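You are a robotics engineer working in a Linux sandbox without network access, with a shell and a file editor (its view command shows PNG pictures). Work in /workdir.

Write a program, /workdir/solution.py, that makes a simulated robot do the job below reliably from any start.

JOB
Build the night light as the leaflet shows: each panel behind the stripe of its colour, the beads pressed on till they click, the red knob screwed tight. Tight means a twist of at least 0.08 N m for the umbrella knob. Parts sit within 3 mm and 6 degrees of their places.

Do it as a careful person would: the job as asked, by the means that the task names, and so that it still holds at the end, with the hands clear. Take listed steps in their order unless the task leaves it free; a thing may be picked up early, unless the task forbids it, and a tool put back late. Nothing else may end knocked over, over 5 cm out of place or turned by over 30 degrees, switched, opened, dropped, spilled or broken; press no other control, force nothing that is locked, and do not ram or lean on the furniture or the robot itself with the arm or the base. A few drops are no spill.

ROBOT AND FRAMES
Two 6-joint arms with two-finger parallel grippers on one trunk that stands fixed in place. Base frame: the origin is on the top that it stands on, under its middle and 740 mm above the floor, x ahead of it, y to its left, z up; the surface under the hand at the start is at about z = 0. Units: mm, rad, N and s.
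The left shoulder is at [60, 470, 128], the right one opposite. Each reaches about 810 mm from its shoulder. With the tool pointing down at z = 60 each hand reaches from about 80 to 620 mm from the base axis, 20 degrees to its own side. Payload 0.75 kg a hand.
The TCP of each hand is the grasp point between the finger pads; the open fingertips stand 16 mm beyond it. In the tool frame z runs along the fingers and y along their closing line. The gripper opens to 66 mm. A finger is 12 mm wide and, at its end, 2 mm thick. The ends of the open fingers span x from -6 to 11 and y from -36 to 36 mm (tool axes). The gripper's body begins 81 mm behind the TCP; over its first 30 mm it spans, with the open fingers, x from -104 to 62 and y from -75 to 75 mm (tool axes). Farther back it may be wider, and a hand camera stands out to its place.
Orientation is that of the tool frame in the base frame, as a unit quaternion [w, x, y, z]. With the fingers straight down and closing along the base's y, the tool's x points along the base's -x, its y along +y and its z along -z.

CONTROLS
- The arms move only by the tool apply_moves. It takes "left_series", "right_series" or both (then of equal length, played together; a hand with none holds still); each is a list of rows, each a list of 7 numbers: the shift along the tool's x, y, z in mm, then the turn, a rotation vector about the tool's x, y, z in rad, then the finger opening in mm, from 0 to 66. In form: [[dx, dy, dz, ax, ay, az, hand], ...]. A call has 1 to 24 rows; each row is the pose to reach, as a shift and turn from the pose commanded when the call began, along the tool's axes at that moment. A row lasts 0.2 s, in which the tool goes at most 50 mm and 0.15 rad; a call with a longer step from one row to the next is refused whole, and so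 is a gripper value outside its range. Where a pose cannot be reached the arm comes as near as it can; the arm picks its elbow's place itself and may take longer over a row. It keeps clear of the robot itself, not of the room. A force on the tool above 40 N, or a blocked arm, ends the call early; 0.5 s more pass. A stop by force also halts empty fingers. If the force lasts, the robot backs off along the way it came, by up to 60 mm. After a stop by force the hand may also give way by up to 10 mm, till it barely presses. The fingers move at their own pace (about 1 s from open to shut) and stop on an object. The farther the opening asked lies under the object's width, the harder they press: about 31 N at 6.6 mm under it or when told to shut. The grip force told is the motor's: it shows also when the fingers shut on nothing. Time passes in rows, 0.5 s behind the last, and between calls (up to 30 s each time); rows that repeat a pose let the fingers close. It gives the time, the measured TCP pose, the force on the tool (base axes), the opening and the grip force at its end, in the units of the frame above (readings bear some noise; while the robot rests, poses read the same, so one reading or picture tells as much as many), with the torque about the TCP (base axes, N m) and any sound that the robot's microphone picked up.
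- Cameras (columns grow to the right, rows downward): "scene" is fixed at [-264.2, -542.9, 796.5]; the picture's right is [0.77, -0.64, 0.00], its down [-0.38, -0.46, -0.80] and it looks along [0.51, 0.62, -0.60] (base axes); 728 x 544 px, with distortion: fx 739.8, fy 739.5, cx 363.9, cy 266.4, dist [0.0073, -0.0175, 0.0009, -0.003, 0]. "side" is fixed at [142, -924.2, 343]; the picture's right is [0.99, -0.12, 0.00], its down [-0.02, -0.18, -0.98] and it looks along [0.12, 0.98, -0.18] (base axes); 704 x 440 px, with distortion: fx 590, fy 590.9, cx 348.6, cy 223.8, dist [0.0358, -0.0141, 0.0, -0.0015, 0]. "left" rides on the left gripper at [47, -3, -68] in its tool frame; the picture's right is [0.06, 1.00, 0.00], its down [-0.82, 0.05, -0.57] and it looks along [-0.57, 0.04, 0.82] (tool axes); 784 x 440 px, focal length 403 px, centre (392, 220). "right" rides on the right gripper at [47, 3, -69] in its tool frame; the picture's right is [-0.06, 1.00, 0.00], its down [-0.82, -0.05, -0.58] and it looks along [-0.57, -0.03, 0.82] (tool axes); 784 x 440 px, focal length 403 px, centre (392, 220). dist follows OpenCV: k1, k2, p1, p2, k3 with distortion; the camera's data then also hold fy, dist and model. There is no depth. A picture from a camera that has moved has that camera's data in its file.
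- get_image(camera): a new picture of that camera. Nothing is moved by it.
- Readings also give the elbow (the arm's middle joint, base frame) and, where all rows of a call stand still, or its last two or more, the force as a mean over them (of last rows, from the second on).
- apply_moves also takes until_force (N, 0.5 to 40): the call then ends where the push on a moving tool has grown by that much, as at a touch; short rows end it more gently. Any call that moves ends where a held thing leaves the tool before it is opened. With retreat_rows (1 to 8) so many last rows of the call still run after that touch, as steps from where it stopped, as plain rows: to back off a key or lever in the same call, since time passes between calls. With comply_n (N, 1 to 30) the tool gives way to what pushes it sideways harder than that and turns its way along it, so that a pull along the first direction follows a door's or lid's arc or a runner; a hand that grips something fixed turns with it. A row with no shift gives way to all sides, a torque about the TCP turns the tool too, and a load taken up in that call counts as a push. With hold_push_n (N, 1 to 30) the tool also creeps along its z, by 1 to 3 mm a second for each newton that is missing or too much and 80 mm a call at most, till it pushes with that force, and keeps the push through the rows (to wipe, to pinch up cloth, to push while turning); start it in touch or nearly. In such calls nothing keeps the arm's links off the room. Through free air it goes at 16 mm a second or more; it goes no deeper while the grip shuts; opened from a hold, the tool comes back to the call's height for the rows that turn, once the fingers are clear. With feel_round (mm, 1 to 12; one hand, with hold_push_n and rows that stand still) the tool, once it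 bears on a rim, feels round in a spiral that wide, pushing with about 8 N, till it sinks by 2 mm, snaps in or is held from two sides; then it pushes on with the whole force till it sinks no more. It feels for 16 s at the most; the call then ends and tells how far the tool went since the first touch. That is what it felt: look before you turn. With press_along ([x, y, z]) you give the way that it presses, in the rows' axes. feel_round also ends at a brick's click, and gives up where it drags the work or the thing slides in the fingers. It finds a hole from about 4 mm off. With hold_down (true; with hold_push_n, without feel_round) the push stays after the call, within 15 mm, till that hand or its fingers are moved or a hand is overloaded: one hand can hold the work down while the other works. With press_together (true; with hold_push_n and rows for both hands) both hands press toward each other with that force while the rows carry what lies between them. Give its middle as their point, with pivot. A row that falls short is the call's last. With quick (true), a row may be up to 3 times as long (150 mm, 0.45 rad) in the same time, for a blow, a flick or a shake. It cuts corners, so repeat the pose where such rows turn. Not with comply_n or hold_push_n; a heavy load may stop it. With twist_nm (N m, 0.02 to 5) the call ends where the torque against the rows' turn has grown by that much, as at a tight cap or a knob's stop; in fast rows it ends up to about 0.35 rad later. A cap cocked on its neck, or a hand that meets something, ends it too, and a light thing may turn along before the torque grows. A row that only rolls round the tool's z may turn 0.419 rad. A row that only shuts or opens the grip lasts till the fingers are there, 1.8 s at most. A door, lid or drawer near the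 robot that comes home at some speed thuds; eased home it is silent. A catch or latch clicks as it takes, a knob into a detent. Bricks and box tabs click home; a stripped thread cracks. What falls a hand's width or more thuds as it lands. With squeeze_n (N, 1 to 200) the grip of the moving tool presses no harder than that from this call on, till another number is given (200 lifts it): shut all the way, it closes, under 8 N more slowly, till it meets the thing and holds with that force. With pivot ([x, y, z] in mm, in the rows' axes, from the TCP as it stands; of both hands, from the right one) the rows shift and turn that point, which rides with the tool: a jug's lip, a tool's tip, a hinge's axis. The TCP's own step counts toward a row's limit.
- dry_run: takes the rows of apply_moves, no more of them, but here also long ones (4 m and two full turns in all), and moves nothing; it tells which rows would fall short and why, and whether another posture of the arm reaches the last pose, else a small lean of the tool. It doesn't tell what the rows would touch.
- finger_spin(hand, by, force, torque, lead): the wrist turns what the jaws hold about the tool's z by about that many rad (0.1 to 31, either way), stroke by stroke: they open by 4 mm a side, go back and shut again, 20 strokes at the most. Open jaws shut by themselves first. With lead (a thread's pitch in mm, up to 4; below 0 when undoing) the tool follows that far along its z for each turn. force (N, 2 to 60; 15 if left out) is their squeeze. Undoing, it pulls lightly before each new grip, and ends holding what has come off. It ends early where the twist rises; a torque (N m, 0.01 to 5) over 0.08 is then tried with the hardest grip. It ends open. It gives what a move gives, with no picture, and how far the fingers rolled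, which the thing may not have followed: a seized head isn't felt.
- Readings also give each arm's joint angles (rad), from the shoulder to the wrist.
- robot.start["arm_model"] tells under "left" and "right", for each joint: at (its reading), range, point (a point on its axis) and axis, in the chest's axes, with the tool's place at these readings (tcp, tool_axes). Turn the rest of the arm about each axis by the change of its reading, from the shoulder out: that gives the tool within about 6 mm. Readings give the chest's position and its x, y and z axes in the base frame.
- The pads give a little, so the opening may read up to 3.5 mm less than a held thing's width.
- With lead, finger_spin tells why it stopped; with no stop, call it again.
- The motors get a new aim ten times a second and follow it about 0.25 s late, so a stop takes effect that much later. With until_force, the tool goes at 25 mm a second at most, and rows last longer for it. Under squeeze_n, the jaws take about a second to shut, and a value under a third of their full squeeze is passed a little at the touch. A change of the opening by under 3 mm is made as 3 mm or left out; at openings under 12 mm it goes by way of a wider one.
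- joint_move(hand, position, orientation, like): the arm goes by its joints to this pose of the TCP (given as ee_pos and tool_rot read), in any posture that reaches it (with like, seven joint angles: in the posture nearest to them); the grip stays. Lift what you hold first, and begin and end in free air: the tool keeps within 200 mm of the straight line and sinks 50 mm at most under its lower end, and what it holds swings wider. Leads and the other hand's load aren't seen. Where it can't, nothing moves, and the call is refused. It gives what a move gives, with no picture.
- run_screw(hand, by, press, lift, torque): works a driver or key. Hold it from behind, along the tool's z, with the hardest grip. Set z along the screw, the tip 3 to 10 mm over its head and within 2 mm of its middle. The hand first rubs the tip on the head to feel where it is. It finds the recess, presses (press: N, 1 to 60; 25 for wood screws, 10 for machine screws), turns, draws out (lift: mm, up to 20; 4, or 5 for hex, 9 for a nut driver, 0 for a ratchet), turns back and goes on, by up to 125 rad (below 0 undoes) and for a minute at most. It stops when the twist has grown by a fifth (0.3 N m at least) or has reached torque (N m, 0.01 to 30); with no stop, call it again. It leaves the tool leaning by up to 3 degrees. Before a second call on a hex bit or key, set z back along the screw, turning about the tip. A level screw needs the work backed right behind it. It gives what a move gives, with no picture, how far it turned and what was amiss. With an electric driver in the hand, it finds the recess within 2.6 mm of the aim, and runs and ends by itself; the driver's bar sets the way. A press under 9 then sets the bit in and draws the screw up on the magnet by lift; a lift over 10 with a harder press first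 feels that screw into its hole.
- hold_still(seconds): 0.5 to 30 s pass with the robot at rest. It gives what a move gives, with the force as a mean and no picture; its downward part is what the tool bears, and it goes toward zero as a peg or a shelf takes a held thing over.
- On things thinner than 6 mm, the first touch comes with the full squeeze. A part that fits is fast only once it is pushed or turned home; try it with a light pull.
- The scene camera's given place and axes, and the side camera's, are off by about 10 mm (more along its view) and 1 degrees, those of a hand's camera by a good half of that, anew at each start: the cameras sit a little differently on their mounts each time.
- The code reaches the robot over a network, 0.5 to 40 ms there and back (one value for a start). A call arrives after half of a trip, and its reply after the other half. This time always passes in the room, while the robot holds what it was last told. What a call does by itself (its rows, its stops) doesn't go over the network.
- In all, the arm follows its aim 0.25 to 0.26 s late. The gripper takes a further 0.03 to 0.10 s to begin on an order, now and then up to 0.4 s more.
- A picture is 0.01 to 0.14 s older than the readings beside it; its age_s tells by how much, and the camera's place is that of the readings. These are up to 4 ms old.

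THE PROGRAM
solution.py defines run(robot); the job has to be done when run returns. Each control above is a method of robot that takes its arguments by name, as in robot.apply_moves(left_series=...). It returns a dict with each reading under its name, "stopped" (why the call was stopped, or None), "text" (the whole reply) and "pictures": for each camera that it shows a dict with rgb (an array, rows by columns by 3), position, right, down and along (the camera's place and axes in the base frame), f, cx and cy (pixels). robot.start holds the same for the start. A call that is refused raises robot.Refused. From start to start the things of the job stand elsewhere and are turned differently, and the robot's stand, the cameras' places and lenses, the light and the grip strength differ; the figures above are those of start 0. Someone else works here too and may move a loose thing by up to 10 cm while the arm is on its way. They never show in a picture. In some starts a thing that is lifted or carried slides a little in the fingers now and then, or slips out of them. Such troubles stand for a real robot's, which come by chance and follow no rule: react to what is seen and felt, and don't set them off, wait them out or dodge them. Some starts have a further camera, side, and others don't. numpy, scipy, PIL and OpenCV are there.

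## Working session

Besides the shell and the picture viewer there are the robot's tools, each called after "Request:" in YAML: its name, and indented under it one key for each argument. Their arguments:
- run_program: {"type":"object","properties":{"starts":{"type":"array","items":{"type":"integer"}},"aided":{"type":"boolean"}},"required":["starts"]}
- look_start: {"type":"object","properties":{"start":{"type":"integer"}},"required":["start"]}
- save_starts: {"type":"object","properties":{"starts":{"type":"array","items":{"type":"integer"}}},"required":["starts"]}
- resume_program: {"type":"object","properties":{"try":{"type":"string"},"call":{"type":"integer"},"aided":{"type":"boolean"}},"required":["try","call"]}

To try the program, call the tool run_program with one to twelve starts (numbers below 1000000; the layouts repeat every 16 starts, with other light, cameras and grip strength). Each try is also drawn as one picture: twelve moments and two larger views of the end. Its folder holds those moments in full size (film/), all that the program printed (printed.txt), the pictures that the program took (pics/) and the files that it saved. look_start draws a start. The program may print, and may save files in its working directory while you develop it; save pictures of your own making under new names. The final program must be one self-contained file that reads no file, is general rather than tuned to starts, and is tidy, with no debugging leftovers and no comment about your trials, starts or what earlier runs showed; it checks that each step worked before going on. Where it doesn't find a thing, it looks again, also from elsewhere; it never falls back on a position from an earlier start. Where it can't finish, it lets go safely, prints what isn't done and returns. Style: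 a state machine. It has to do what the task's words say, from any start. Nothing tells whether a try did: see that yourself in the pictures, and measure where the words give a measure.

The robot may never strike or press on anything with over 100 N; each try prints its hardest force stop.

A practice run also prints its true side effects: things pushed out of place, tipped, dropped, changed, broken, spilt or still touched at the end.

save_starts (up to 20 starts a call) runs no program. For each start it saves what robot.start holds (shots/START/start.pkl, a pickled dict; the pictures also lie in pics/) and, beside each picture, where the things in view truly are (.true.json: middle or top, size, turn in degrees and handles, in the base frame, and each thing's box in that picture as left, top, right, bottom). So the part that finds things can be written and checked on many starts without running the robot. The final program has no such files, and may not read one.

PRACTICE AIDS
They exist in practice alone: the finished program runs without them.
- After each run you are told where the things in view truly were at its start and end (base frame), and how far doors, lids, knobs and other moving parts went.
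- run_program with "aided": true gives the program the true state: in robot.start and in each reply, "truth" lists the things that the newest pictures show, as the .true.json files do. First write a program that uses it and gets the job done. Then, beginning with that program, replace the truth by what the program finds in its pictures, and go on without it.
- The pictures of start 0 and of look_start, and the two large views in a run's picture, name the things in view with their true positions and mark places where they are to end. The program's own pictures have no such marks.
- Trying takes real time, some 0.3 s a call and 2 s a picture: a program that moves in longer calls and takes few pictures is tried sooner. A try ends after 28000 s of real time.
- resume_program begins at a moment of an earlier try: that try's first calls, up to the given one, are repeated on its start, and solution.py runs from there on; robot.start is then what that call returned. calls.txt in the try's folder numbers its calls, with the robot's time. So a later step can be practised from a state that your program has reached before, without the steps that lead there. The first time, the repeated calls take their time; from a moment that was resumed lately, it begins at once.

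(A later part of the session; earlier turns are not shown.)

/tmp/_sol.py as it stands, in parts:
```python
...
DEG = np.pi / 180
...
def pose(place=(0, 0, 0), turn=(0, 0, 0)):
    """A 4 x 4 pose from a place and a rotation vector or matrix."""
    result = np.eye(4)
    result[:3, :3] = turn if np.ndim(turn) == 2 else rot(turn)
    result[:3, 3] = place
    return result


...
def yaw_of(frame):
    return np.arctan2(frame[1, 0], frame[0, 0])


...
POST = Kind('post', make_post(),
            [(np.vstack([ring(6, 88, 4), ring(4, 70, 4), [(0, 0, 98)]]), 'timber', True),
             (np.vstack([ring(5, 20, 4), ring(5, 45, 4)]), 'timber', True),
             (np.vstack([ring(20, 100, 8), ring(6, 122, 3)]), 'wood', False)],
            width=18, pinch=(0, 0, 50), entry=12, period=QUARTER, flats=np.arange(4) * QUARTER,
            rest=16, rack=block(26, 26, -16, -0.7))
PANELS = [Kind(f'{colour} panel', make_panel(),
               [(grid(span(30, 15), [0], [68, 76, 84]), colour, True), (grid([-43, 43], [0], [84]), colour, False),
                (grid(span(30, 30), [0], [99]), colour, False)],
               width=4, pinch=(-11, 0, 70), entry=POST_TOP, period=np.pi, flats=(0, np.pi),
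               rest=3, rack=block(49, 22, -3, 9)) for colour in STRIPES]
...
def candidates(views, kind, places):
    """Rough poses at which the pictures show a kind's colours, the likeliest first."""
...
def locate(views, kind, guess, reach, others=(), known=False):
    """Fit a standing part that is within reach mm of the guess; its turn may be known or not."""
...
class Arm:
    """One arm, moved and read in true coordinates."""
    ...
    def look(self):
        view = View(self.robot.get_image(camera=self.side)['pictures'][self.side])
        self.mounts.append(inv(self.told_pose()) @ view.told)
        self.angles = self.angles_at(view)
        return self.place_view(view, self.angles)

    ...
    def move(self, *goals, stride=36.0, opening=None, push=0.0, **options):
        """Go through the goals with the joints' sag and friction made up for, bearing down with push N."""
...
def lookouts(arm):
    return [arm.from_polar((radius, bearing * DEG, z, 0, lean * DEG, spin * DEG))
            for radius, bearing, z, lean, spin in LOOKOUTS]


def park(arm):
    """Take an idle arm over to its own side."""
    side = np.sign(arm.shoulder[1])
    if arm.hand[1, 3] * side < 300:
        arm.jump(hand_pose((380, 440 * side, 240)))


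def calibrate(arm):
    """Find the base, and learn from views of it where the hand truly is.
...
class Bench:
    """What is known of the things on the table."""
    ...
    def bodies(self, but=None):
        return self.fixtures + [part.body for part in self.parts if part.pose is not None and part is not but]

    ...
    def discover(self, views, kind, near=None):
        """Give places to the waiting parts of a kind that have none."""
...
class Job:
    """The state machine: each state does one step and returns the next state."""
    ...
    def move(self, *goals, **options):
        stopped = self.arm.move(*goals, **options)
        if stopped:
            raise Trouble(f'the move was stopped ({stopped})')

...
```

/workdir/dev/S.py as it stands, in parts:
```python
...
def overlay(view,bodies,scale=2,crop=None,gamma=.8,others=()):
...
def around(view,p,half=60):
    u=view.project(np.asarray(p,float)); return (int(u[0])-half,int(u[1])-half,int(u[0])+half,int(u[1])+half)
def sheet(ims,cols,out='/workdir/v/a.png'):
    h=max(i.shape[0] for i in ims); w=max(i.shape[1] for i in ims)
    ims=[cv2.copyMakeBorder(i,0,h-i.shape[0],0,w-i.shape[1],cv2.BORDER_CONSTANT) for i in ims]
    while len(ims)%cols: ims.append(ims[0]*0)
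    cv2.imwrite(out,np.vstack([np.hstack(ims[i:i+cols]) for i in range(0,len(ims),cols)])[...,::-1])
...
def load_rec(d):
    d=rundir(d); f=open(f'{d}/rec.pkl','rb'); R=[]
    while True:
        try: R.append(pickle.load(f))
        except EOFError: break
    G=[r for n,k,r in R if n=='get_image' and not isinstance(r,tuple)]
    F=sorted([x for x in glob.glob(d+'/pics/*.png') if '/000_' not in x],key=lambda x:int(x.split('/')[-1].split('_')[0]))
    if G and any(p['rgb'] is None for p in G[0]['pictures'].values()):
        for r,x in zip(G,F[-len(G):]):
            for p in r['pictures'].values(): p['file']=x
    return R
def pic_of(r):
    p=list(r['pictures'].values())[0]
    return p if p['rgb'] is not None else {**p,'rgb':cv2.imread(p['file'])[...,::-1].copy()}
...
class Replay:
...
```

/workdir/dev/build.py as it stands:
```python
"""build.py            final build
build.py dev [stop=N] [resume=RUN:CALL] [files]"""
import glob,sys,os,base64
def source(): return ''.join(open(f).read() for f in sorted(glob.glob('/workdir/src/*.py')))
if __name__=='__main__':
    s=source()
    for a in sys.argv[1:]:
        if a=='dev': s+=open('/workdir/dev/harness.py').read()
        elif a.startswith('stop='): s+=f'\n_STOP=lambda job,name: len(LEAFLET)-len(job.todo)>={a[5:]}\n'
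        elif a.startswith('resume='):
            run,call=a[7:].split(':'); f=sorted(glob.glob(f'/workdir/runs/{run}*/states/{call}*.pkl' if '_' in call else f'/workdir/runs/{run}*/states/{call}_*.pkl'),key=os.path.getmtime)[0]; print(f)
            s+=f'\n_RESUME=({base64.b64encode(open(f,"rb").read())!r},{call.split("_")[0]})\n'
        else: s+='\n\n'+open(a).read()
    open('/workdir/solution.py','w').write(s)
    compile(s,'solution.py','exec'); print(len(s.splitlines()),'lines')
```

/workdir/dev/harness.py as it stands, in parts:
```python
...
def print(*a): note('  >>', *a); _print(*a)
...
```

```bash
cd /workdir && grep -v "^  move" runs/020_start6/trace.txt | cut -c1-150 | sed -n 1,420p | awk 'NR>200' 
```

```text
    fit#177 check_load post v1 s0.80 n299 [-0.01 -0.   -0.   -0.02 -0.01 -0.02]
    fit#177 check_load post v1 s0.81 n299 [-0.02  0.   -0.   -0.03 -0.02 -0.07]
    fit#177 check_load post v4 s0.81 n1196 [-0.01  0.    0.   -0.01 -0.01 -0.02]
    fit#177 review plate v1 s0.93 n122 [ 0.07  0.11  0.24 -0.   -0.01 -0.  ]
    fit#180 check_load post v1 s0.84 n299 [-0.02 -0.   -0.01 -0.02 -0.04  0.  ]
    fit#180 check_load post v1 s0.84 n299 [-0.02 -0.01 -0.02 -0.02 -0.05  0.03]
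    fit#180 check_load post v4 s0.81 n1196 [-0.   -0.   -0.   -0.01 -0.01 -0.  ]
    fit#180 review plate v1 s0.95 n120 [ 0.22  0.19  0.05 -0.   -0.02  0.  ]
== 180 t=190 real=208 insert post 3
    fit#182 check_load post v1 s0.84 n295 [-0.02  0.    0.01 -0.02 -0.01  0.01]
    fit#182 check_load post v1 s0.84 n295 [-0.03  0.    0.01 -0.02 -0.01  0.01]
    fit#182 check_load post v4 s0.82 n1180 [-0.01  0.    0.   -0.01 -0.01 -0.01]
    fit#182 review plate v1 s0.96 n112 [-0.15 -0.13  0.2   0.   -0.01 -0.02]
    fit#184 check_load post v1 s0.84 n295 [-0.02  0.01  0.02 -0.03 -0.   -0.02]
    fit#184 check_load post v1 s0.84 n294 [-0.03  0.01  0.03 -0.04  0.   -0.06]
    fit#184 check_load post v4 s0.83 n1180 [-0.01  0.    0.01 -0.01 -0.01 -0.01]
    fit#184 review plate v1 s0.94 n108 [-0.12 -0.14  0.28  0.01 -0.01 -0.02]
== 184 t=192 real=213 release post 3
== 187 t=196 real=216 inspect post 3
    fit#188 refit post v1 s0.77 n335 [ 0.47 -0.33  0.37  0.04 -0.12  0.19]
    fit#188 inspect post v1 s0.77 n335 [-0.    0.01  0.15  0.01 -0.03  0.02]
== 188 t=196 real=217 advance post 3
== 188 t=196 real=217 choose blue panel 0
== 188 t=196 real=217 approach blue panel 0
    fit#191 locate blue panel v1 s0.92 n59 [-0.41  0.21  0.67 -0.02 -0.09  0.22]
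== 191 t=201 real=222 take blue panel 0
    fit#193 refit blue panel v1 s0.97 n70 [ 0.64 -0.07  0.92 -0.06 -0.13  0.06]
    fit#195 refit blue panel v1 s0.96 n72 [-0.16  0.29  1.06  0.01 -0.18 -0.  ]
    fit#197 check_load blue panel v1 s0.80 n59 [-0.01  0.03 -0.01 -0.08  0.02  0.02]
    fit#197 check_load blue panel v1 s0.83 n65 [-0.45  0.8   0.59 -2.3  -0.57 -0.04]
    fit#197 check_load blue panel v1 s0.92 n60 [ 0.02  0.07 -0.06 -0.2   0.07 -0.04]
    fit#199 check_load blue panel v1 s0.87 n75 [-0.01  0.    0.02 -0.04  0.02 -0.03]
    fit#199 check_load blue panel v1 s0.89 n75 [-0.08  0.02  0.14 -0.04 -0.06 -0.03]
    fit#199 check_load blue panel v2 s0.89 n150 [-0.03  0.01  0.05 -0.03 -0.01 -0.03]
== 199 t=205 real=228 bring blue panel 0
    fit#203 check_load blue panel v1 s0.87 n75 [-0.04 -0.    0.    0.15 -0.   -0.17]
    fit#203 check_load blue panel v1 s1.00 n76 [-0.2   0.04  0.24  0.21 -0.2  -0.25]
    fit#203 refit post v1 s0.94 n31 [-0.03 -0.17  0.02 -0.01 -0.1   0.09]
    fit#203 refit post v1 s0.00 n0 [0. 0. 0. 0. 0. 0.]
== 203 t=215 real=238 line_up blue panel 0
    fit#206 check_load blue panel v1 s0.97 n76 [0.   0.01 0.01 0.01 0.01 0.01]
    fit#206 check_load blue panel v1 s0.97 n76 [-0.05  0.02  0.11  0.02 -0.06  0.04]
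    fit#206 check_load blue panel v2 s0.98 n152 [-0.01  0.01  0.04  0.01 -0.01  0.01]
    fit#206 refit post v1 s0.93 n28 [ 0.13  0.15 -0.09  0.   -0.01  0.  ]
    fit#206 refit post v1 s0.60 n20 [ 0.86  0.42  0.01 -0.02  0.05 -0.07]
    fit#209 check_load blue panel v1 s0.95 n76 [ 0.02 -0.01  0.01 -0.01  0.    0.01]
    fit#209 check_load blue panel v1 s0.95 n76 [ 0.02 -0.02  0.03 -0.01  0.    0.01]
    fit#209 check_load blue panel v3 s0.97 n228 [-0.   -0.    0.02 -0.   -0.01  0.01]
    fit#209 refit post v1 s0.97 n30 [ 0.13 -0.09 -0.02  0.   -0.04  0.06]
    fit#209 refit post v1 s1.00 n6 [ 0.92  0.34  0.02 -0.02  0.05  0.17]
== 209 t=219 real=243 insert blue panel 0
    fit#211 check_load blue panel v1 s0.96 n76 [ 0.01 -0.    0.01  0.    0.01 -0.01]
    fit#211 check_load blue panel v1 s0.97 n76 [-0.01  0.    0.05  0.01 -0.01 -0.01]
    fit#211 check_load blue panel v4 s0.97 n304 [-0.    0.    0.02  0.   -0.01 -0.  ]
    fit#211 refit post v1 s0.96 n25 [-0.12 -0.34  0.03  0.    0.    0.06]
    fit#211 refit post v1 s0.65 n26 [ 0.21  0.48 -0.   -0.03  0.01  0.03]
    fit#213 check_load blue panel v1 s0.95 n74 [ 0.   -0.01  0.   -0.01 -0.01 -0.01]
    fit#213 check_load blue panel v1 s0.95 n74 [-0.   -0.01  0.02 -0.01 -0.02 -0.  ]
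    fit#213 check_load blue panel v4 s0.96 n296 [-0.   -0.    0.02  0.   -0.01  0.  ]
    fit#213 refit post v1 s0.93 n15 [-0.18  0.07 -0.03  0.   -0.    0.06]
    fit#213 refit post v1 s0.74 n42 [-0.45 -0.23 -0.01  0.01 -0.03 -0.12]
    fit#215 check_load blue panel v1 s0.94 n32 [-0.    0.04 -0.01  0.11 -0.    0.01]
    fit#215 check_load blue panel v1 s0.97 n32 [-0.2  -0.   -0.39  0.2  -0.24  0.09]
    fit#215 check_load blue panel v4 s0.92 n128 [-0.01 -0.02 -0.02  0.08  0.01  0.13]
    fit#215 refit post v1 s0.80 n132 [-0.34 -0.18  0.5  -0.07 -0.01 -0.22]
    fit#215 refit post v1 s0.85 n156 [ 0.17  0.77  0.73  0.03 -0.09 -0.28]
== 215 t=224 real=252 release blue panel 0
== 218 t=227 real=256 inspect blue panel 0
    fit#219 refit blue panel v1 s0.96 n45 [ 0.94 -0.1   0.12  0.28  0.05 -0.02]
    fit#219 inspect blue panel v1 s0.91 n47 [-0.01  0.04  0.01  0.03  0.02 -0.01]
== 219 t=227 real=257 advance blue panel 0
== 219 t=227 real=257 choose green panel 1
== 219 t=227 real=257 seek green panel 1
== 232 t=250 real=273 choose green panel 1
== 232 t=250 real=273 approach green panel 1
    fit#235 locate green panel v1 s0.78 n65 [ 0.75 -0.46  2.19 -0.57  0.21  0.18]
== 235 t=255 real=277 take green panel 1
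    fit#237 refit green panel v1 s0.90 n67 [ 0.74  0.28  1.09 -0.25  0.13  0.18]
    fit#239 refit green panel v1 s0.94 n70 [ 0.24 -0.08  2.09 -0.28  0.18  0.03]
    fit#241 check_load green panel v1 s0.86 n59 [ 0.03 -0.08  0.03 -0.   -0.01 -0.02]
    fit#241 check_load green panel v1 s0.95 n58 [ 0.04 -0.09  0.3   0.09  0.12 -0.03]
    fit#243 check_load green panel v1 s0.90 n73 [ 0.02 -0.05  0.01 -0.09  0.03 -0.01]
    fit#243 check_load green panel v1 s0.97 n75 [ 0.12 -0.05  0.3  -0.09  0.42 -0.04]
== 243 t=259 real=282 bring green panel 1
    fit#246 check_load green panel v1 s0.79 n75 [ 0.   -0.02  0.04 -0.11 -0.   -0.03]
    fit#246 check_load green panel v1 s0.88 n74 [-0.35  0.06  0.61 -0.15 -0.5   0.03]
    fit#246 refit post v1 s0.94 n53 [ 0.18 -0.32  0.09  0.09 -0.02  0.02]
    fit#246 refit post v1 s0.00 n0 [0. 0. 0. 0. 0. 0.]
== 246 t=265 real=287 line_up green panel 1
    fit#249 check_load green panel v1 s0.85 n73 [-0.02  0.01  0.01 -0.01  0.   -0.02]
    fit#249 check_load green panel v1 s0.86 n73 [-0.2   0.05  0.29 -0.   -0.25 -0.01]
    fit#249 check_load green panel v2 s0.86 n148 [-0.08  0.02  0.11 -0.01 -0.09 -0.01]
    fit#249 refit post v1 s1.00 n32 [ 0.03 -0.28  0.05  0.06 -0.01  0.05]
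    fit#249 refit post v1 s0.00 n0 [0. 0. 0. 0. 0. 0.]
    fit#252 check_load green panel v1 s0.78 n74 [ 0.01  0.    0.   -0.01 -0.01 -0.  ]
    fit#252 check_load green panel v1 s0.75 n76 [ 0.32 -0.04 -0.48 -0.07  0.45 -0.06]
    fit#252 check_load green panel v3 s0.85 n222 [-0.02  0.01  0.04 -0.   -0.04  0.  ]
    fit#252 refit post v1 s0.94 n31 [-0.03  0.13  0.05  0.05 -0.01  0.04]
    fit#252 refit post v1 s0.00 n0 [0. 0. 0. 0. 0. 0.]
    fit#255 check_load green panel v1 s0.84 n74 [-0.01 -0.    0.   -0.02 -0.   -0.02]
    fit#255 check_load green panel v1 s0.86 n73 [-0.08  0.02  0.11 -0.02 -0.1  -0.03]
    fit#255 check_load green panel v4 s0.85 n292 [-0.05  0.01  0.07 -0.   -0.07 -0.  ]
    fit#255 refit post v1 s0.97 n30 [ 0.23 -0.11  0.04  0.03 -0.    0.01]
    fit#255 refit post v1 s0.33 n3 [-0.15  0.   -0.01  0.   -0.01 -0.03]
== 255 t=271 real=294 insert green panel 1
    fit#257 check_load green panel v1 s0.85 n73 [ 0.   -0.    0.   -0.01 -0.01 -0.01]
    fit#257 check_load green panel v1 s0.85 n73 [ 0.    0.    0.   -0.02 -0.01 -0.02]
    fit#257 check_load green panel v4 s0.85 n292 [-0.02  0.01  0.03 -0.01 -0.03 -0.01]
    fit#257 refit post v1 s0.92 n26 [ 0.02  0.22  0.04  0.04 -0.    0.01]
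    fit#257 refit post v1 s0.93 n14 [-0.27  0.25 -0.01 -0.01 -0.01 -0.3 ]
    fit#259 check_load green panel v1 s0.86 n72 [-0.   -0.    0.    0.01  0.01  0.  ]
    fit#259 check_load green panel v1 s0.85 n72 [ 0.07 -0.01 -0.11 -0.    0.13 -0.04]
    fit#259 check_load green panel v4 s0.84 n288 [ 0.03 -0.01 -0.04 -0.    0.04 -0.01]
    fit#259 refit post v1 s1.00 n18 [-0.24  0.11 -0.03  0.02 -0.    0.03]
    fit#259 refit post v1 s0.90 n30 [-0.33  0.08 -0.02 -0.   -0.01 -0.38]
    fit#261 check_load green panel v1 s0.79 n34 [-0.01 -0.01 -0.01 -0.03 -0.01 -0.01]
    fit#261 check_load green panel v1 s0.91 n35 [-0.01  0.27 -0.28 -1.09 -0.16 -0.  ]
    fit#261 refit post v1 s0.68 n114 [ 0.86 -0.45  0.1   0.06  0.01  0.3 ]
    fit#261 refit post v1 s0.71 n140 [ 0.17 -0.42  0.38  0.05 -0.07 -0.36]
== 261 t=275 real=301 release green panel 1
== 264 t=278 real=304 inspect green panel 1
    fit#265 refit green panel v1 s0.74 n53 [ 0.72  0.32  1.49 -0.26  0.18  0.71]
    fit#265 inspect green panel v1 s0.79 n58 [ 0.1  -0.16  0.79 -0.16  0.35 -0.08]
== 265 t=278 real=305 advance green panel 1
== 265 t=278 real=305 choose yellow panel 2
== 265 t=278 real=305 seek yellow panel 2
== 291 t=328 real=340 choose yellow panel 2
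== 291 t=328 real=340 approach yellow panel 2
    fit#294 locate yellow panel v1 s0.88 n59 [-0.24 -0.33  0.43 -0.13 -0.07 -0.03]
== 294 t=334 real=343 take yellow panel 2
    fit#296 refit yellow panel v1 s0.88 n67 [ 0.46  0.02  0.73 -0.04 -0.08  0.01]
    fit#298 refit yellow panel v1 s0.91 n70 [ 0.1   0.07  0.81 -0.02 -0.14  0.04]
    fit#300 check_load yellow panel v1 s0.66 n58 [ 0.08 -0.06  0.03 -0.04 -0.02  0.05]
    fit#300 check_load yellow panel v1 s0.96 n73 [-0.22  0.34  0.53 -1.1  -0.49  0.02]
    fit#302 check_load yellow panel v1 s0.51 n77 [-0.    0.01  0.02  0.07  0.02  0.02]
    fit#302 check_load yellow panel v1 s0.91 n74 [ 0.39 -0.17 -0.57  0.81  0.62  0.16]
== 302 t=338 real=349 bring yellow panel 2
    fit#305 check_load yellow panel v1 s0.82 n73 [-0.02 -0.   -0.01  0.18 -0.02 -0.02]
    fit#305 check_load yellow panel v1 s0.87 n89 [-2.43  1.07  3.6  -1.73 -3.57  0.17]
    fit#305 check_load yellow panel v2 s0.82 n146 [-0.11  0.02  0.14  0.09 -0.16  0.02]
    fit#305 refit post v1 s0.96 n28 [ 0.12  0.16  0.02 -0.   -0.   -0.01]
    fit#305 refit post v1 s0.00 n0 [0. 0. 0. 0. 0. 0.]
== 305 t=343 real=355 line_up yellow panel 2
    fit#308 check_load yellow panel v1 s0.85 n73 [-0.01 -0.02  0.    0.16 -0.   -0.01]
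    fit#308 check_load yellow panel v1 s0.48 n87 [-1.15  0.69  1.73 -1.06 -1.65 -0.57]
    fit#308 check_load yellow panel v3 s0.84 n219 [-0.09  0.01  0.14  0.12 -0.12  0.02]
    fit#308 refit post v1 s0.93 n30 [ 0.27 -0.06 -0.07 -0.01 -0.01 -0.02]
    fit#308 refit post v1 s0.86 n7 [-0.69  0.18  0.03 -0.01 -0.04 -0.05]
== 308 t=345 real=358 insert yellow panel 2
    fit#310 check_load yellow panel v1 s0.93 n73 [-0.02  0.    0.    0.1   0.01 -0.  ]
    fit#310 check_load yellow panel v1 s0.56 n85 [-0.86  0.68  1.29 -1.11 -1.22 -0.66]
    fit#310 check_load yellow panel v4 s0.85 n292 [-0.04  0.01  0.06  0.07 -0.05  0.01]
    fit#310 refit post v1 s1.00 n17 [-0.03 -0.22 -0.03  0.    0.02  0.07]
    fit#310 refit post v1 s0.94 n17 [-0.31  0.18  0.01 -0.01 -0.02 -0.01]
    fit#312 check_load yellow panel v1 s0.96 n72 [ 0.01 -0.03  0.   -0.    0.   -0.  ]
    fit#312 check_load yellow panel v1 s0.64 n78 [-1.13  0.79  1.72 -1.71 -1.65 -0.34]
    fit#312 check_load yellow panel v4 s0.90 n288 [-0.04  0.01  0.06  0.04 -0.06  0.01]
    fit#312 refit post v1 s0.92 n12 [ 0.31  0.05  0.01 -0.    0.    0.05]
    fit#312 refit post v1 s0.74 n31 [ 0.26  0.39 -0.08 -0.03  0.01 -0.05]
    fit#314 check_load yellow panel v1 s0.83 n30 [ 0.   -0.04  0.01 -0.09 -0.01 -0.06]
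    fit#314 check_load yellow panel v1 s0.90 n31 [-0.6  -0.09 -0.72 -0.22 -0.78 -0.09]
    fit#314 refit post v1 s0.75 n106 [ 0.09  0.19  0.47 -0.01  0.04  1.27]
    fit#314 refit post v1 s0.86 n160 [ 0.29 -0.41  0.55 -0.01  0.09  0.44]
== 314 t=350 real=366 release yellow panel 2
== 317 t=353 real=369 inspect yellow panel 2
    fit#318 refit yellow panel v1 s0.89 n47 [ 0.76 -0.06  0.39 -0.11  0.01 -0.02]
    fit#318 inspect yellow panel v1 s0.89 n47 [ 0.03 -0.02  0.02 -0.02 -0.02  0.01]
== 318 t=353 real=369 advance yellow panel 2
== 318 t=353 real=369 choose pink panel 3
== 318 t=353 real=370 approach pink panel 3
    fit#321 locate pink panel v1 s0.38 n60 [ 0.18  0.59 -0.06  0.01 -0.02  0.4 ]
== 321 t=357 real=373 choose pink panel 3
== 321 t=357 real=373 seek pink panel 3
== 325 t=365 real=377 choose pink panel 3
== 325 t=365 real=377 approach pink panel 3
    fit#328 locate pink panel v1 s0.88 n65 [ 0.65  0.16  1.43 -0.01  0.08  0.6 ]
== 328 t=368 real=380 take pink panel 3
    fit#330 refit pink panel v1 s0.94 n67 [ 1.2  -0.06  1.13 -0.21  0.12 -0.07]
    fit#332 refit pink panel v1 s0.90 n72 [ 0.09  0.1   1.17 -0.21  0.05  0.07]
    fit#334 check_load pink panel v1 s0.66 n62 [ 0.05  0.04 -0.01  0.09 -0.06  0.07]
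    fit#334 check_load pink panel v1 s0.87 n62 [ 0.16  0.03 -0.14  0.44 -0.01  0.2 ]
    fit#336 check_load pink panel v1 s0.92 n78 [-0.02 -0.01 -0.   -0.24  0.03 -0.03]
    fit#336 check_load pink panel v1 s0.92 n76 [ 0.16 -0.06 -0.24 -0.33  0.2  -0.12]
    fit#336 check_load pink panel v2 s0.87 n156 [ 0.03 -0.02 -0.06 -0.16  0.07 -0.04]
== 336 t=373 real=384 bring pink panel 3
    fit#339 check_load pink panel v1 s0.69 n77 [ 0.02  0.01  0.06 -0.21  0.06 -0.09]
    fit#339 check_load pink panel v1 s0.87 n79 [-0.26  0.03  0.56 -0.42 -0.24  0.11]
    fit#339 refit post v1 s0.00 n0 [0. 0. 0. 0. 0. 0.]
    fit#339 refit post v1 s0.90 n48 [ 0.45  1.01  0.03  0.11  0.   -0.13]
== 339 t=380 real=390 line_up pink panel 3
    fit#342 check_load pink panel v1 s0.87 n78 [ 0.02 -0.02 -0.   -0.01 -0.02  0.03]
    fit#342 check_load pink panel v1 s0.79 n80 [-0.47  0.15  0.7  -0.37 -0.7   0.11]
    fit#342 check_load pink panel v2 s0.87 n156 [-0.   -0.01  0.01 -0.   -0.03  0.04]
    fit#342 refit post v1 s1.00 n4 [-1.38 -0.   -0.05 -0.   -0.08  0.07]
    fit#342 refit post v1 s0.44 n18 [-0.18  1.22 -0.03 -0.02  0.   -0.17]
== 342 t=382 real=393 insert pink panel 3
    fit#344 check_load pink panel v1 s0.87 n78 [ 0.   -0.   -0.01  0.01 -0.    0.01]
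    fit#344 check_load pink panel v1 s0.67 n81 [-1.01  0.36  1.47 -0.69 -1.38  0.18]
    fit#344 check_load pink panel v3 s0.86 n234 [ 0.01 -0.   -0.02  0.    0.01  0.  ]
    fit#344 refit post v1 s0.94 n32 [-0.64  0.32  0.01 -0.02 -0.03  0.41]
    fit#344 refit post v1 s0.92 n24 [ 0.02 -0.27  0.01 -0.03  0.    0.  ]
    fit#346 check_load pink panel v1 s0.89 n75 [ 0.   -0.01 -0.01  0.01 -0.    0.01]
    fit#346 check_load pink panel v1 s0.62 n77 [-1.8   0.88  2.65 -2.13 -2.5   0.04]
    fit#346 check_load pink panel v4 s0.90 n300 [ 0.03 -0.01 -0.04  0.01  0.03 -0.01]
    fit#346 refit post v1 s0.92 n38 [ 0.13 -0.32  0.01  0.02  0.01  0.09]
    fit#346 refit post v1 s0.79 n14 [ 0.11 -0.5   0.02  0.02 -0.    0.09]
    fit#348 check_load pink panel v1 s0.74 n31 [ 0.01  0.02  0.01 -0.05  0.01 -0.  ]
    fit#348 check_load pink panel v1 s0.82 n45 [-0.45  0.01 -0.33 -0.09 -0.06 -0.15]
    fit#348 refit post v1 s0.72 n160 [ 0.05  0.44  0.38  0.08 -0.04 -0.44]
    fit#348 refit post v1 s0.74 n107 [ 0.3  -0.04  0.45  0.02  0.03 -1.12]
== 348 t=387 real=400 release pink panel 3
== 351 t=390 real=403 inspect pink panel 3
    fit#352 refit pink panel v1 s0.83 n47 [-0.46 -0.02  0.39  0.15  0.01 -0.01]
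    fit#352 inspect pink panel v1 s0.85 n47 [-0.03  0.02  0.03  0.02  0.03  0.02]
== 352 t=390 real=404 advance pink panel 3
== 352 t=390 real=404 choose roof 0
== 352 t=390 real=405 approach roof 0
    fit#355 locate roof v1 s0.94 n236 [ 0.38 -0.09 -0.63  0.08 -0.11  0.08]
== 355 t=397 real=410 take roof 0
    fit#357 refit roof v1 s0.87 n204 [ 0.37 -0.65  0.74 -0.22 -0.22 -0.05]
```

View /workdir/start0/pics/000_scene.png

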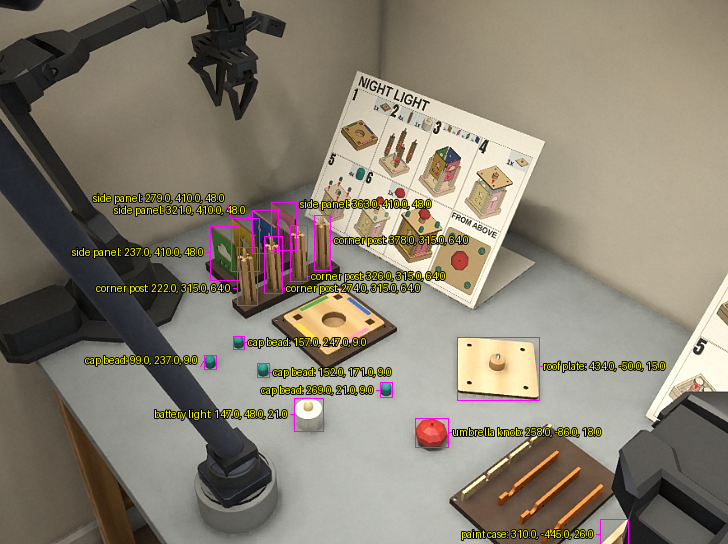

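```bash
cd /workdir && grep -v "^  move" runs/020_start6/trace.txt | grep -v check_load | cut -c1-150 | sed -n '/== 355/,$p' | head -120; ls runs/020_start6; sed -n 1,12p runs/020_start6/trace.txt | cut -c1-400
```

```text
== 355 t=397 real=410 take roof 0
    fit#357 refit roof v1 s0.87 n204 [ 0.37 -0.65  0.74 -0.22 -0.22 -0.05]
    fit#360 refit roof v1 s0.85 n189 [-0.1   0.72  0.75 -0.1  -0.18  0.04]
== 364 t=402 real=416 bring roof 0
    fit#367 refit post v1 s0.00 n0 [0. 0. 0. 0. 0. 0.]
    fit#367 refit post v1 s0.00 n0 [0. 0. 0. 0. 0. 0.]
    fit#367 refit post v1 s0.00 n0 [0. 0. 0. 0. 0. 0.]
    fit#367 refit post v1 s0.00 n0 [ 0.  0.  0.  0.  0. -0.]
== 367 t=408 real=423 line_up roof 0
    fit#370 refit post v1 s0.00 n0 [0. 0. 0. 0. 0. 0.]
    fit#370 refit post v1 s0.00 n0 [0. 0. 0. 0. 0. 0.]
    fit#370 refit post v1 s0.00 n0 [0. 0. 0. 0. 0. 0.]
    fit#370 refit post v1 s0.00 n0 [ 0.  0.  0.  0.  0. -0.]
== 370 t=410 real=425 insert roof 0
    fit#372 refit post v1 s0.00 n0 [0. 0. 0. 0. 0. 0.]
    fit#372 refit post v1 s0.00 n0 [0. 0. 0. 0. 0. 0.]
    fit#372 refit post v1 s0.00 n0 [0. 0. 0. 0. 0. 0.]
    fit#372 refit post v1 s0.00 n0 [ 0.  0.  0.  0.  0. -0.]
    fit#374 refit post v1 s0.00 n0 [0. 0. 0. 0. 0. 0.]
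    fit#374 refit post v1 s0.00 n0 [0. 0. 0. 0. 0. 0.]
    fit#374 refit post v1 s0.00 n0 [0. 0. 0. 0. 0. 0.]
    fit#374 refit post v1 s0.87 n39 [ 0.7  -1.07  0.75  0.08  0.05  0.05]
== 374 t=412 real=430 release roof 0
== 377 t=416 real=433 inspect roof 0
    fit#378 refit roof v1 s0.89 n213 [-1.17  0.58  1.4  -0.11 -0.18  0.15]
    fit#378 inspect roof v1 s0.89 n213 [-0.01  0.    0.01 -0.01 -0.01  0.  ]
== 378 t=416 real=433 advance roof 0
== 378 t=416 real=433 choose bead 0
== 378 t=416 real=435 approach bead 0
    fit#381 locate bead v1 s0.98 n52 [ 0.07 -0.34  0.48  0.07 -0.05  0.  ]
== 381 t=421 real=438 take bead 0
    fit#383 refit bead v1 s0.90 n52 [-0.22 -0.16  0.    0.01 -0.02  0.  ]
    fit#385 refit bead v1 s0.79 n52 [-0.    0.31  0.2   0.01 -0.   -0.  ]
== 389 t=426 real=444 bring bead 0
    fit#392 refit roof v1 s0.83 n64 [-0.11 -0.13  0.65 -0.02 -0.13 -0.23]
    fit#392 refit post v1 s0.54 n26 [-2.74  1.39 -0.34 -0.09 -0.2  -0.03]
== 392 t=431 real=450 line_up bead 0
    fit#395 refit roof v1 s0.91 n45 [ 0.26  0.43  0.58  0.04 -0.07 -0.06]
    fit#395 refit post v1 s0.00 n0 [0. 0. 0. 0. 0. 0.]
== 395 t=433 real=452 insert bead 0
    fit#397 refit roof v1 s0.90 n41 [-0.12  0.25 -0.06  0.    0.01  0.6 ]
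    fit#397 refit post v1 s0.00 n0 [0. 0. 0. 0. 0. 0.]
    fit#399 refit roof v1 s0.92 n39 [ 0.7  -0.07  0.07 -0.01  0.   -0.32]
    fit#399 refit post v1 s0.00 n0 [0. 0. 0. 0. 0. 0.]
    fit#401 refit roof v1 s0.92 n39 [-0.36 -0.06 -0.14 -0.02  0.02  0.03]
    fit#401 refit post v1 s0.00 n0 [0. 0. 0. 0. 0. 0.]
== 401 t=436 real=461 release bead 0
== 404 t=440 real=465 inspect bead 0
    fit#405 refit bead v1 s0.96 n52 [ 0.09 -1.52  0.4   0.01 -0.05 -0.  ]
    fit#405 inspect bead v1 s0.92 n52 [ 0.05  0.08  0.36 -0.19 -0.46 -0.24]
== 405 t=440 real=465 press bead 0
    fit#408 refit bead v1 s0.97 n39 [ 0.3  -0.    0.1  -0.03 -0.03 -0.  ]
  !! 412 apply_moves None heard: snap
== 413 t=447 real=474 advance bead 0
== 413 t=447 real=474 choose bead 1
== 413 t=447 real=475 approach bead 1
    fit#416 locate bead v1 s0.96 n52 [-0.44  0.01 -0.03 -0.01 -0.06 -0.  ]
== 416 t=452 real=478 take bead 1
    fit#418 refit bead v1 s0.94 n52 [ 0.11  0.21  0.12 -0.03  0.01 -0.  ]
    fit#420 refit bead v1 s0.87 n52 [-0.17 -0.16  0.07 -0.02  0.01 -0.  ]
== 424 t=457 real=484 bring bead 1
    fit#427 refit roof v1 s0.83 n159 [-0.65 -0.14  1.37 -0.19 -0.16  0.12]
    fit#427 refit post v1 s0.85 n47 [-0.42 -0.56  0.03  0.09 -0.2  -0.13]
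== 427 t=463 real=490 line_up bead 1
    fit#430 refit roof v1 s0.84 n85 [ 0.04  0.29  1.22  0.04 -0.03 -0.06]
    fit#430 refit post v1 s0.00 n0 [0. 0. 0. 0. 0. 0.]
== 430 t=465 real=493 insert bead 1
    fit#432 refit roof v1 s0.86 n81 [-0.07 -0.26  1.27  0.09 -0.04  0.14]
    fit#432 refit post v1 s0.00 n0 [0. 0. 0. 0. 0. 0.]
    fit#434 refit roof v1 s0.86 n111 [-0.08 -0.3   1.36 -0.05 -0.13 -0.01]
    fit#434 refit post v1 s1.00 n1 [ 0.    0.09 -0.   -0.   -0.   -0.01]
    fit#436 refit roof v1 s0.85 n110 [ 0.21 -0.1   1.2  -0.06 -0.11  0.09]
    fit#436 refit post v1 s0.00 n0 [0. 0. 0. 0. 0. 0.]
== 436 t=469 real=502 release bead 1
== 439 t=472 real=505 inspect bead 1
    fit#440 refit bead v1 s0.94 n52 [-0.39  0.35  0.44  0.05 -0.01  0.  ]
    fit#440 inspect bead v1 s0.98 n52 [ 0.01  0.17  0.48  0.31 -0.28  0.11]
== 440 t=472 real=506 press bead 1
    fit#443 refit bead v1 s0.97 n40 [ 0.25  0.1   0.31  0.   -0.   -0.  ]
  !! 446 apply_moves None heard: snap
== 447 t=479 real=513 advance bead 1
== 447 t=479 real=513 choose bead 2
== 447 t=479 real=513 approach bead 2
    fit#450 locate bead v1 s0.96 n52 [-0.29 -0.7   0.17 -0.01 -0.08 -0.  ]
== 450 t=484 real=517 take bead 2
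    fit#452 refit bead v1 s0.88 n52 [ 0.07  0.13  0.18  0.   -0.07 -0.  ]
    fit#454 refit bead v1 s0.88 n52 [-0.17  0.07  0.76  0.02 -0.04 -0.  ]
== 458 t=488 real=522 bring bead 2
    fit#461 refit roof v1 s0.98 n42 [-0.51  0.73  1.05  0.02 -0.2  -0.06]
    fit#461 refit post v1 s1.00 n1 [-0.86  0.02 -0.   -0.   -0.05 -0.  ]
== 461 t=493 real=527 line_up bead 2
    fit#464 refit roof v1 s0.95 n37 [ 0.1  -0.09  1.01 -0.08 -0.05  0.25]
    fit#464 refit post v1 s0.00 n0 [0. 0. 0. 0. 0. 0.]
== 464 t=495 real=529 insert bead 2
    fit#466 refit roof v1 s0.89 n35 [-0.18  0.26  0.85 -0.05  0.03 -0.38]
    fit#466 refit post v1 s0.00 n0 [0. 0. 0. 0. 0. 0.]
    fit#468 refit roof v1 s0.92 n36 [-0.16  0.    1.11 -0.05  0.05  0.09]
    fit#468 refit post v1 s0.00 n0 [0. 0. 0. 0. 0. 0.]
== 468 t=497 real=533 release bead 2
== 471 t=500 real=537 inspect bead 2
    fit#472 refit bead v1 s0.29 n52 [ 0.38  2.59 -0.04 -0.   -0.02 -0.  ]
    fit#472 inspect bead v1 s0.94 n32 [-0.23  0.89  0.9  -0.24 -0.1   0.  ]
  >> bead, inspect: the part does not sit right
== 472 t=500 real=537 recover bead 2
== 473 t=501 real=538 choose bead 2
== 473 t=501 real=539 approach bead 2
    fit#476 locate bead v1 s0.88 n52 [-0.18 -0.08 -0.62 -0.02 -0.04  0.  ]
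== 476 t=507 real=544 take bead 2
    fit#478 refit bead v1 s0.79 n52 [ 0.36 -0.19 -0.4  -0.02 -0.01  0.  ]
    fit#480 refit bead v1 s0.75 n52 [-0.02  0.44  0.15  0.02 -0.02  0.  ]
== 484 t=511 real=549 bring bead 2
    fit#487 refit roof v1 s0.96 n49 [ 0.25 -0.55  0.98 -0.13 -0.2  -0.05]
    fit#487 refit post v1 s0.00 n0 [0. 0. 0. 0. 0. 0.]
== 487 t=518 real=555 line_up bead 2
    fit#490 refit roof v1 s1.00 n42 [-0.26  0.11  1.15 -0.15 -0.19  0.02]
    fit#490 refit post v1 s0.00 n0 [0. 0. 0. 0. 0. 0.]
    fit#493 refit roof v1 s0.89 n38 [ 0.43 -0.28  0.75 -0.1  -0.06  0.48]
    fit#493 refit post v1 s0.00 n0 [0. 0. 0. 0. 0. 0.]
    fit#496 refit roof v1 s0.90 n39 [ 0.15 -0.47  0.8  -0.12 -0.09 -0.03]
    fit#496 refit post v1 s0.00 n0 [0. 0. 0. 0. 0. 0.]
calls.txt
film
film.png
fits.pkl
pics
printed.txt
rec.pkl
solution.py
states
trace.txt
== 0 t=0 real=0 start light 0
  move#21 start x1 to [112.1 174.5 280. ] err [-0.33 -0.34 -0.8  -0.   -0.14 -0.01] F [ 0.5 -4.4  3.4] gap 66.0
  move#23 start x1 to [355.7 117.5 260. ] err [ 0.87  0.52 -0.81  0.06  0.39  0.3 ] F [-4.   6.2 -4.5] gap 66.0
  move#25 start x1 to [254.4  53.  240. ] err [ 0.44  0.74  0.49  0.1  -0.13  0.02] F [ 4.2 -7.9  2.6] gap 66.0
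  move#27 start x1 to [254.4  53.  280. ] err [-1.76  0.06 -0.31  0.12  0.13 -0.01] F [-3.5  7.9 -5.7] gap 66.0
  move#29 start x1 to [220.6 125.5 280. ] err [ 1.26  1.39 -0.47  0.15 -0.22  0.41] F [ 2.3 -5.1  3.5] gap 66.0
  move#31 start x1 to [417.1 339.9 220. ] err [-0.57 -1.84  0.75  0.07  0.13 -0.29] F [ 0.1 -0.2  1.6] gap 66.0
plate [310.79 193.52  18.  ] 1.4944054008876269 [('light', [148.0, 116.0]), ('post', [281.0, 323.0]), ('post', [334.0, 324.0]), ('post', [229.0, 321.0]), ('post', [386.0, 326.0]), ('blue panel', [326.0, 419.0]), ('green panel', None), ('yellow panel', None), ('pink panel', [369.0, 421.0]), ('roof', [330.0, -75.0]), ('bead', [308.0, 56.0]), ('bead', [166.0, 236.0]), ('bead', [149.0, 200.0]), ('bead
== 32 t=48 real=60 choose light 0
== 32 t=48 real=61 approach light 0
  move#33 travel x3 to [146.2 113.4  64.6] err [-0.46  0.87  0.22  0.17 -0.17 -0.32] F [0.3 1.9 2.1] gap 56.9
    fit#35 locate light v1 s0.88 n224 [ 0.24  0.58  0.2   0.24 -0.18  0.  ]
```

```bash
cd /workdir/dev && cat > t19.py <<'E'
from S import *
R=load_rec('020_start6'); ims=[]
for n,(name,kw,r) in enumerate(R[:33]):
    if name=='get_image':
        im=cv2.resize(pic_of(r)['rgb'],None,fx=.5,fy=.5,interpolation=cv2.INTER_AREA); cv2.putText(im,str(n),(4,18),0,.6,(255,255,0),2); ims.append(im)
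sheet(ims,4)
E
python3 t19.py; grep -h "^plate" ../runs/0{08,09,10,19,20}*/trace.txt | cut -c1-600
```

```text
plate [302.98 188.06  18.  ] 0.7814721382054834 [('light', [146.0, 76.0]), ('post', [275.0, 318.0]), ('post', [327.0, 319.0]), ('post', [223.0, 318.0]), ('post', [379.0, 319.0]), ('blue panel', [321.0, 414.0]), ('green panel', [237.0, 413.0]), ('yellow panel', [279.0, 413.0]), ('pink panel', [364.0, 415.0]), ('roof', [480.0, -46.0]), ('bead', [179.0, 238.0]), ('bead', [140.0, 251.0]), ('bead', [151.0, 166.0]), ('bead', [273.0, 73.0]), ('knob', None)]
plate [310.79 193.52  18.  ] 1.4944054008876269 [('light', [148.0, 116.0]), ('post', [281.0, 323.0]), ('post', [334.0, 324.0]), ('post', [229.0, 321.0]), ('post', [386.0, 326.0]), ('blue panel', [326.0, 419.0]), ('green panel', None), ('yellow panel', None), ('pink panel', [369.0, 421.0]), ('roof', [330.0, -75.0]), ('bead', [308.0, 56.0]), ('bead', [166.0, 236.0]), ('bead', [149.0, 200.0]), ('bead', [220.0, 45.0]), ('knob', [158.0, 37.0])]grep: ../runs/008*/trace.txt: No such file or directory
grep: ../runs/009*/trace.txt: No such file or directory
grep: ../runs/010*/trace.txt: No such file or directory
```

View /workdir/v/a.png

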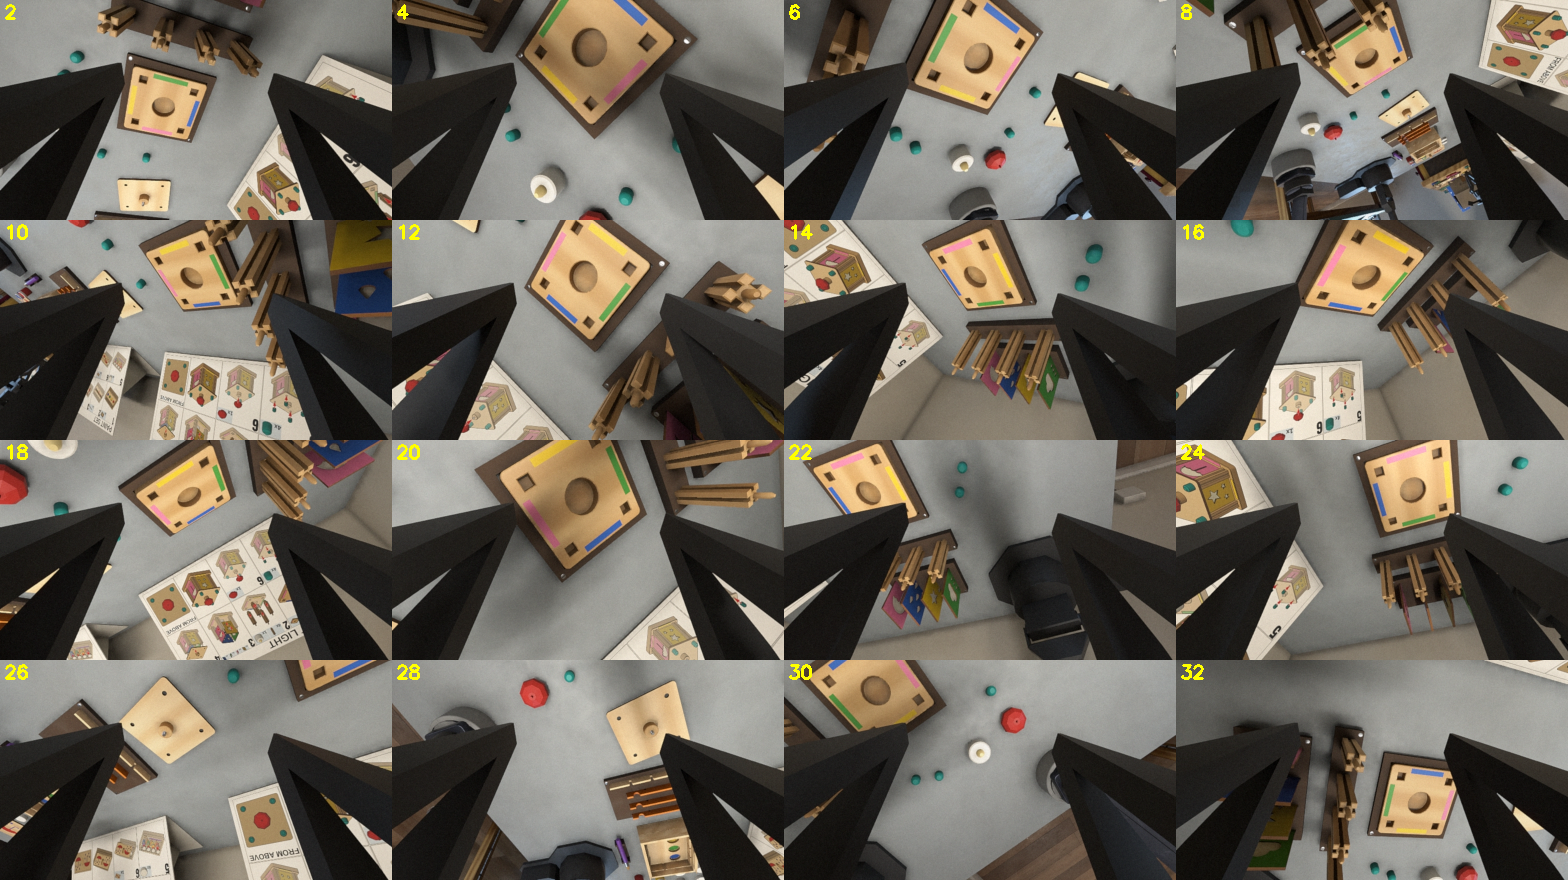

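```bash
cd /workdir/dev && cat > t20.py <<'E'
from S import *
def survey(run):
    r=Replay(run,32); job=Job(r)
    park(Arm(r,'right')); plate,views=calibrate(job.arm); job.bench=Bench(plate,job.arm.shoulder)
    for lookout in lookouts(job.arm)[1:7][::-1]:
        job.move(lookout); views.append(job.arm.look())
    return job,views
if __name__=='__main__':
    job,views=survey(sys.argv[1]); b=job.bench
    b.discover(views,POST); ims=[]
    for kind in PANELS:
        for guess,w in itertools.islice(candidates(views,kind,b.places),3):
            f=locate(views,kind,guess,10,b.bodies()); print(kind.name,guess[:3,3],round(yaw_of(guess)/DEG),round(w,2),f.pose[:3,3],round(yaw_of(f.pose)/DEG,1),round(f.share,2),f.count)
        b.discover(views,kind)
    for k in (6,10,11,15,4,8):
        v=views[k]; ims.append(overlay(v,[(p.kind.shape,p.pose,b.bodies(p)) for p in b.parts if p.pose is not None and p.kind in PANELS],2,around(v,(300,415,50),130),.6))
    sheet(ims,3)
E
python3 t20.py 020_start6
```

```text
blue panel [324. 424.   3.] 90 0.65 [326.46 419.44   3.14] 91.3 0.61 492
blue panel [316. 388.   3.] 70 0.33 [315.31 377.86   3.1 ] 64.0 0.26 421
blue panel [340. 460.   3.] 40 0.3 [351.11 454.94   3.08] 37.8 0.25 564
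green panel [244. 412.   3.] 80 0.7 [236.91 418.5    2.26] 83.1 0.37 434
green panel [248. 452.   3.] 90 0.35 [247.6  444.64   2.42] 85.9 0.3 468
green panel [236. 376.   3.] 70 0.29 [239.26 365.17   4.06] 67.3 0.35 354
yellow panel [284. 412.   3.] 80 0.62 [282.3  418.99   3.86] 88.2 0.54 538
yellow panel [260. 380.   3.] 40 0.42 [258.12 366.98   2.09] 38.8 0.22 374
yellow panel [540. 120.   3.] 10 0.32 [547.76 129.23   2.43] 9.9 0.25 856
pink panel [368. 424.   3.] 90 0.6 [368.86 420.82   3.41] 91.3 0.87 515
pink panel [360. 388.   3.] 60 0.39 [355.98 379.31   3.31] 64.3 0.28 422
pink panel [372. 464.   3.] 100 0.32 [365.76 458.53   3.32] 100.6 0.35 469
```

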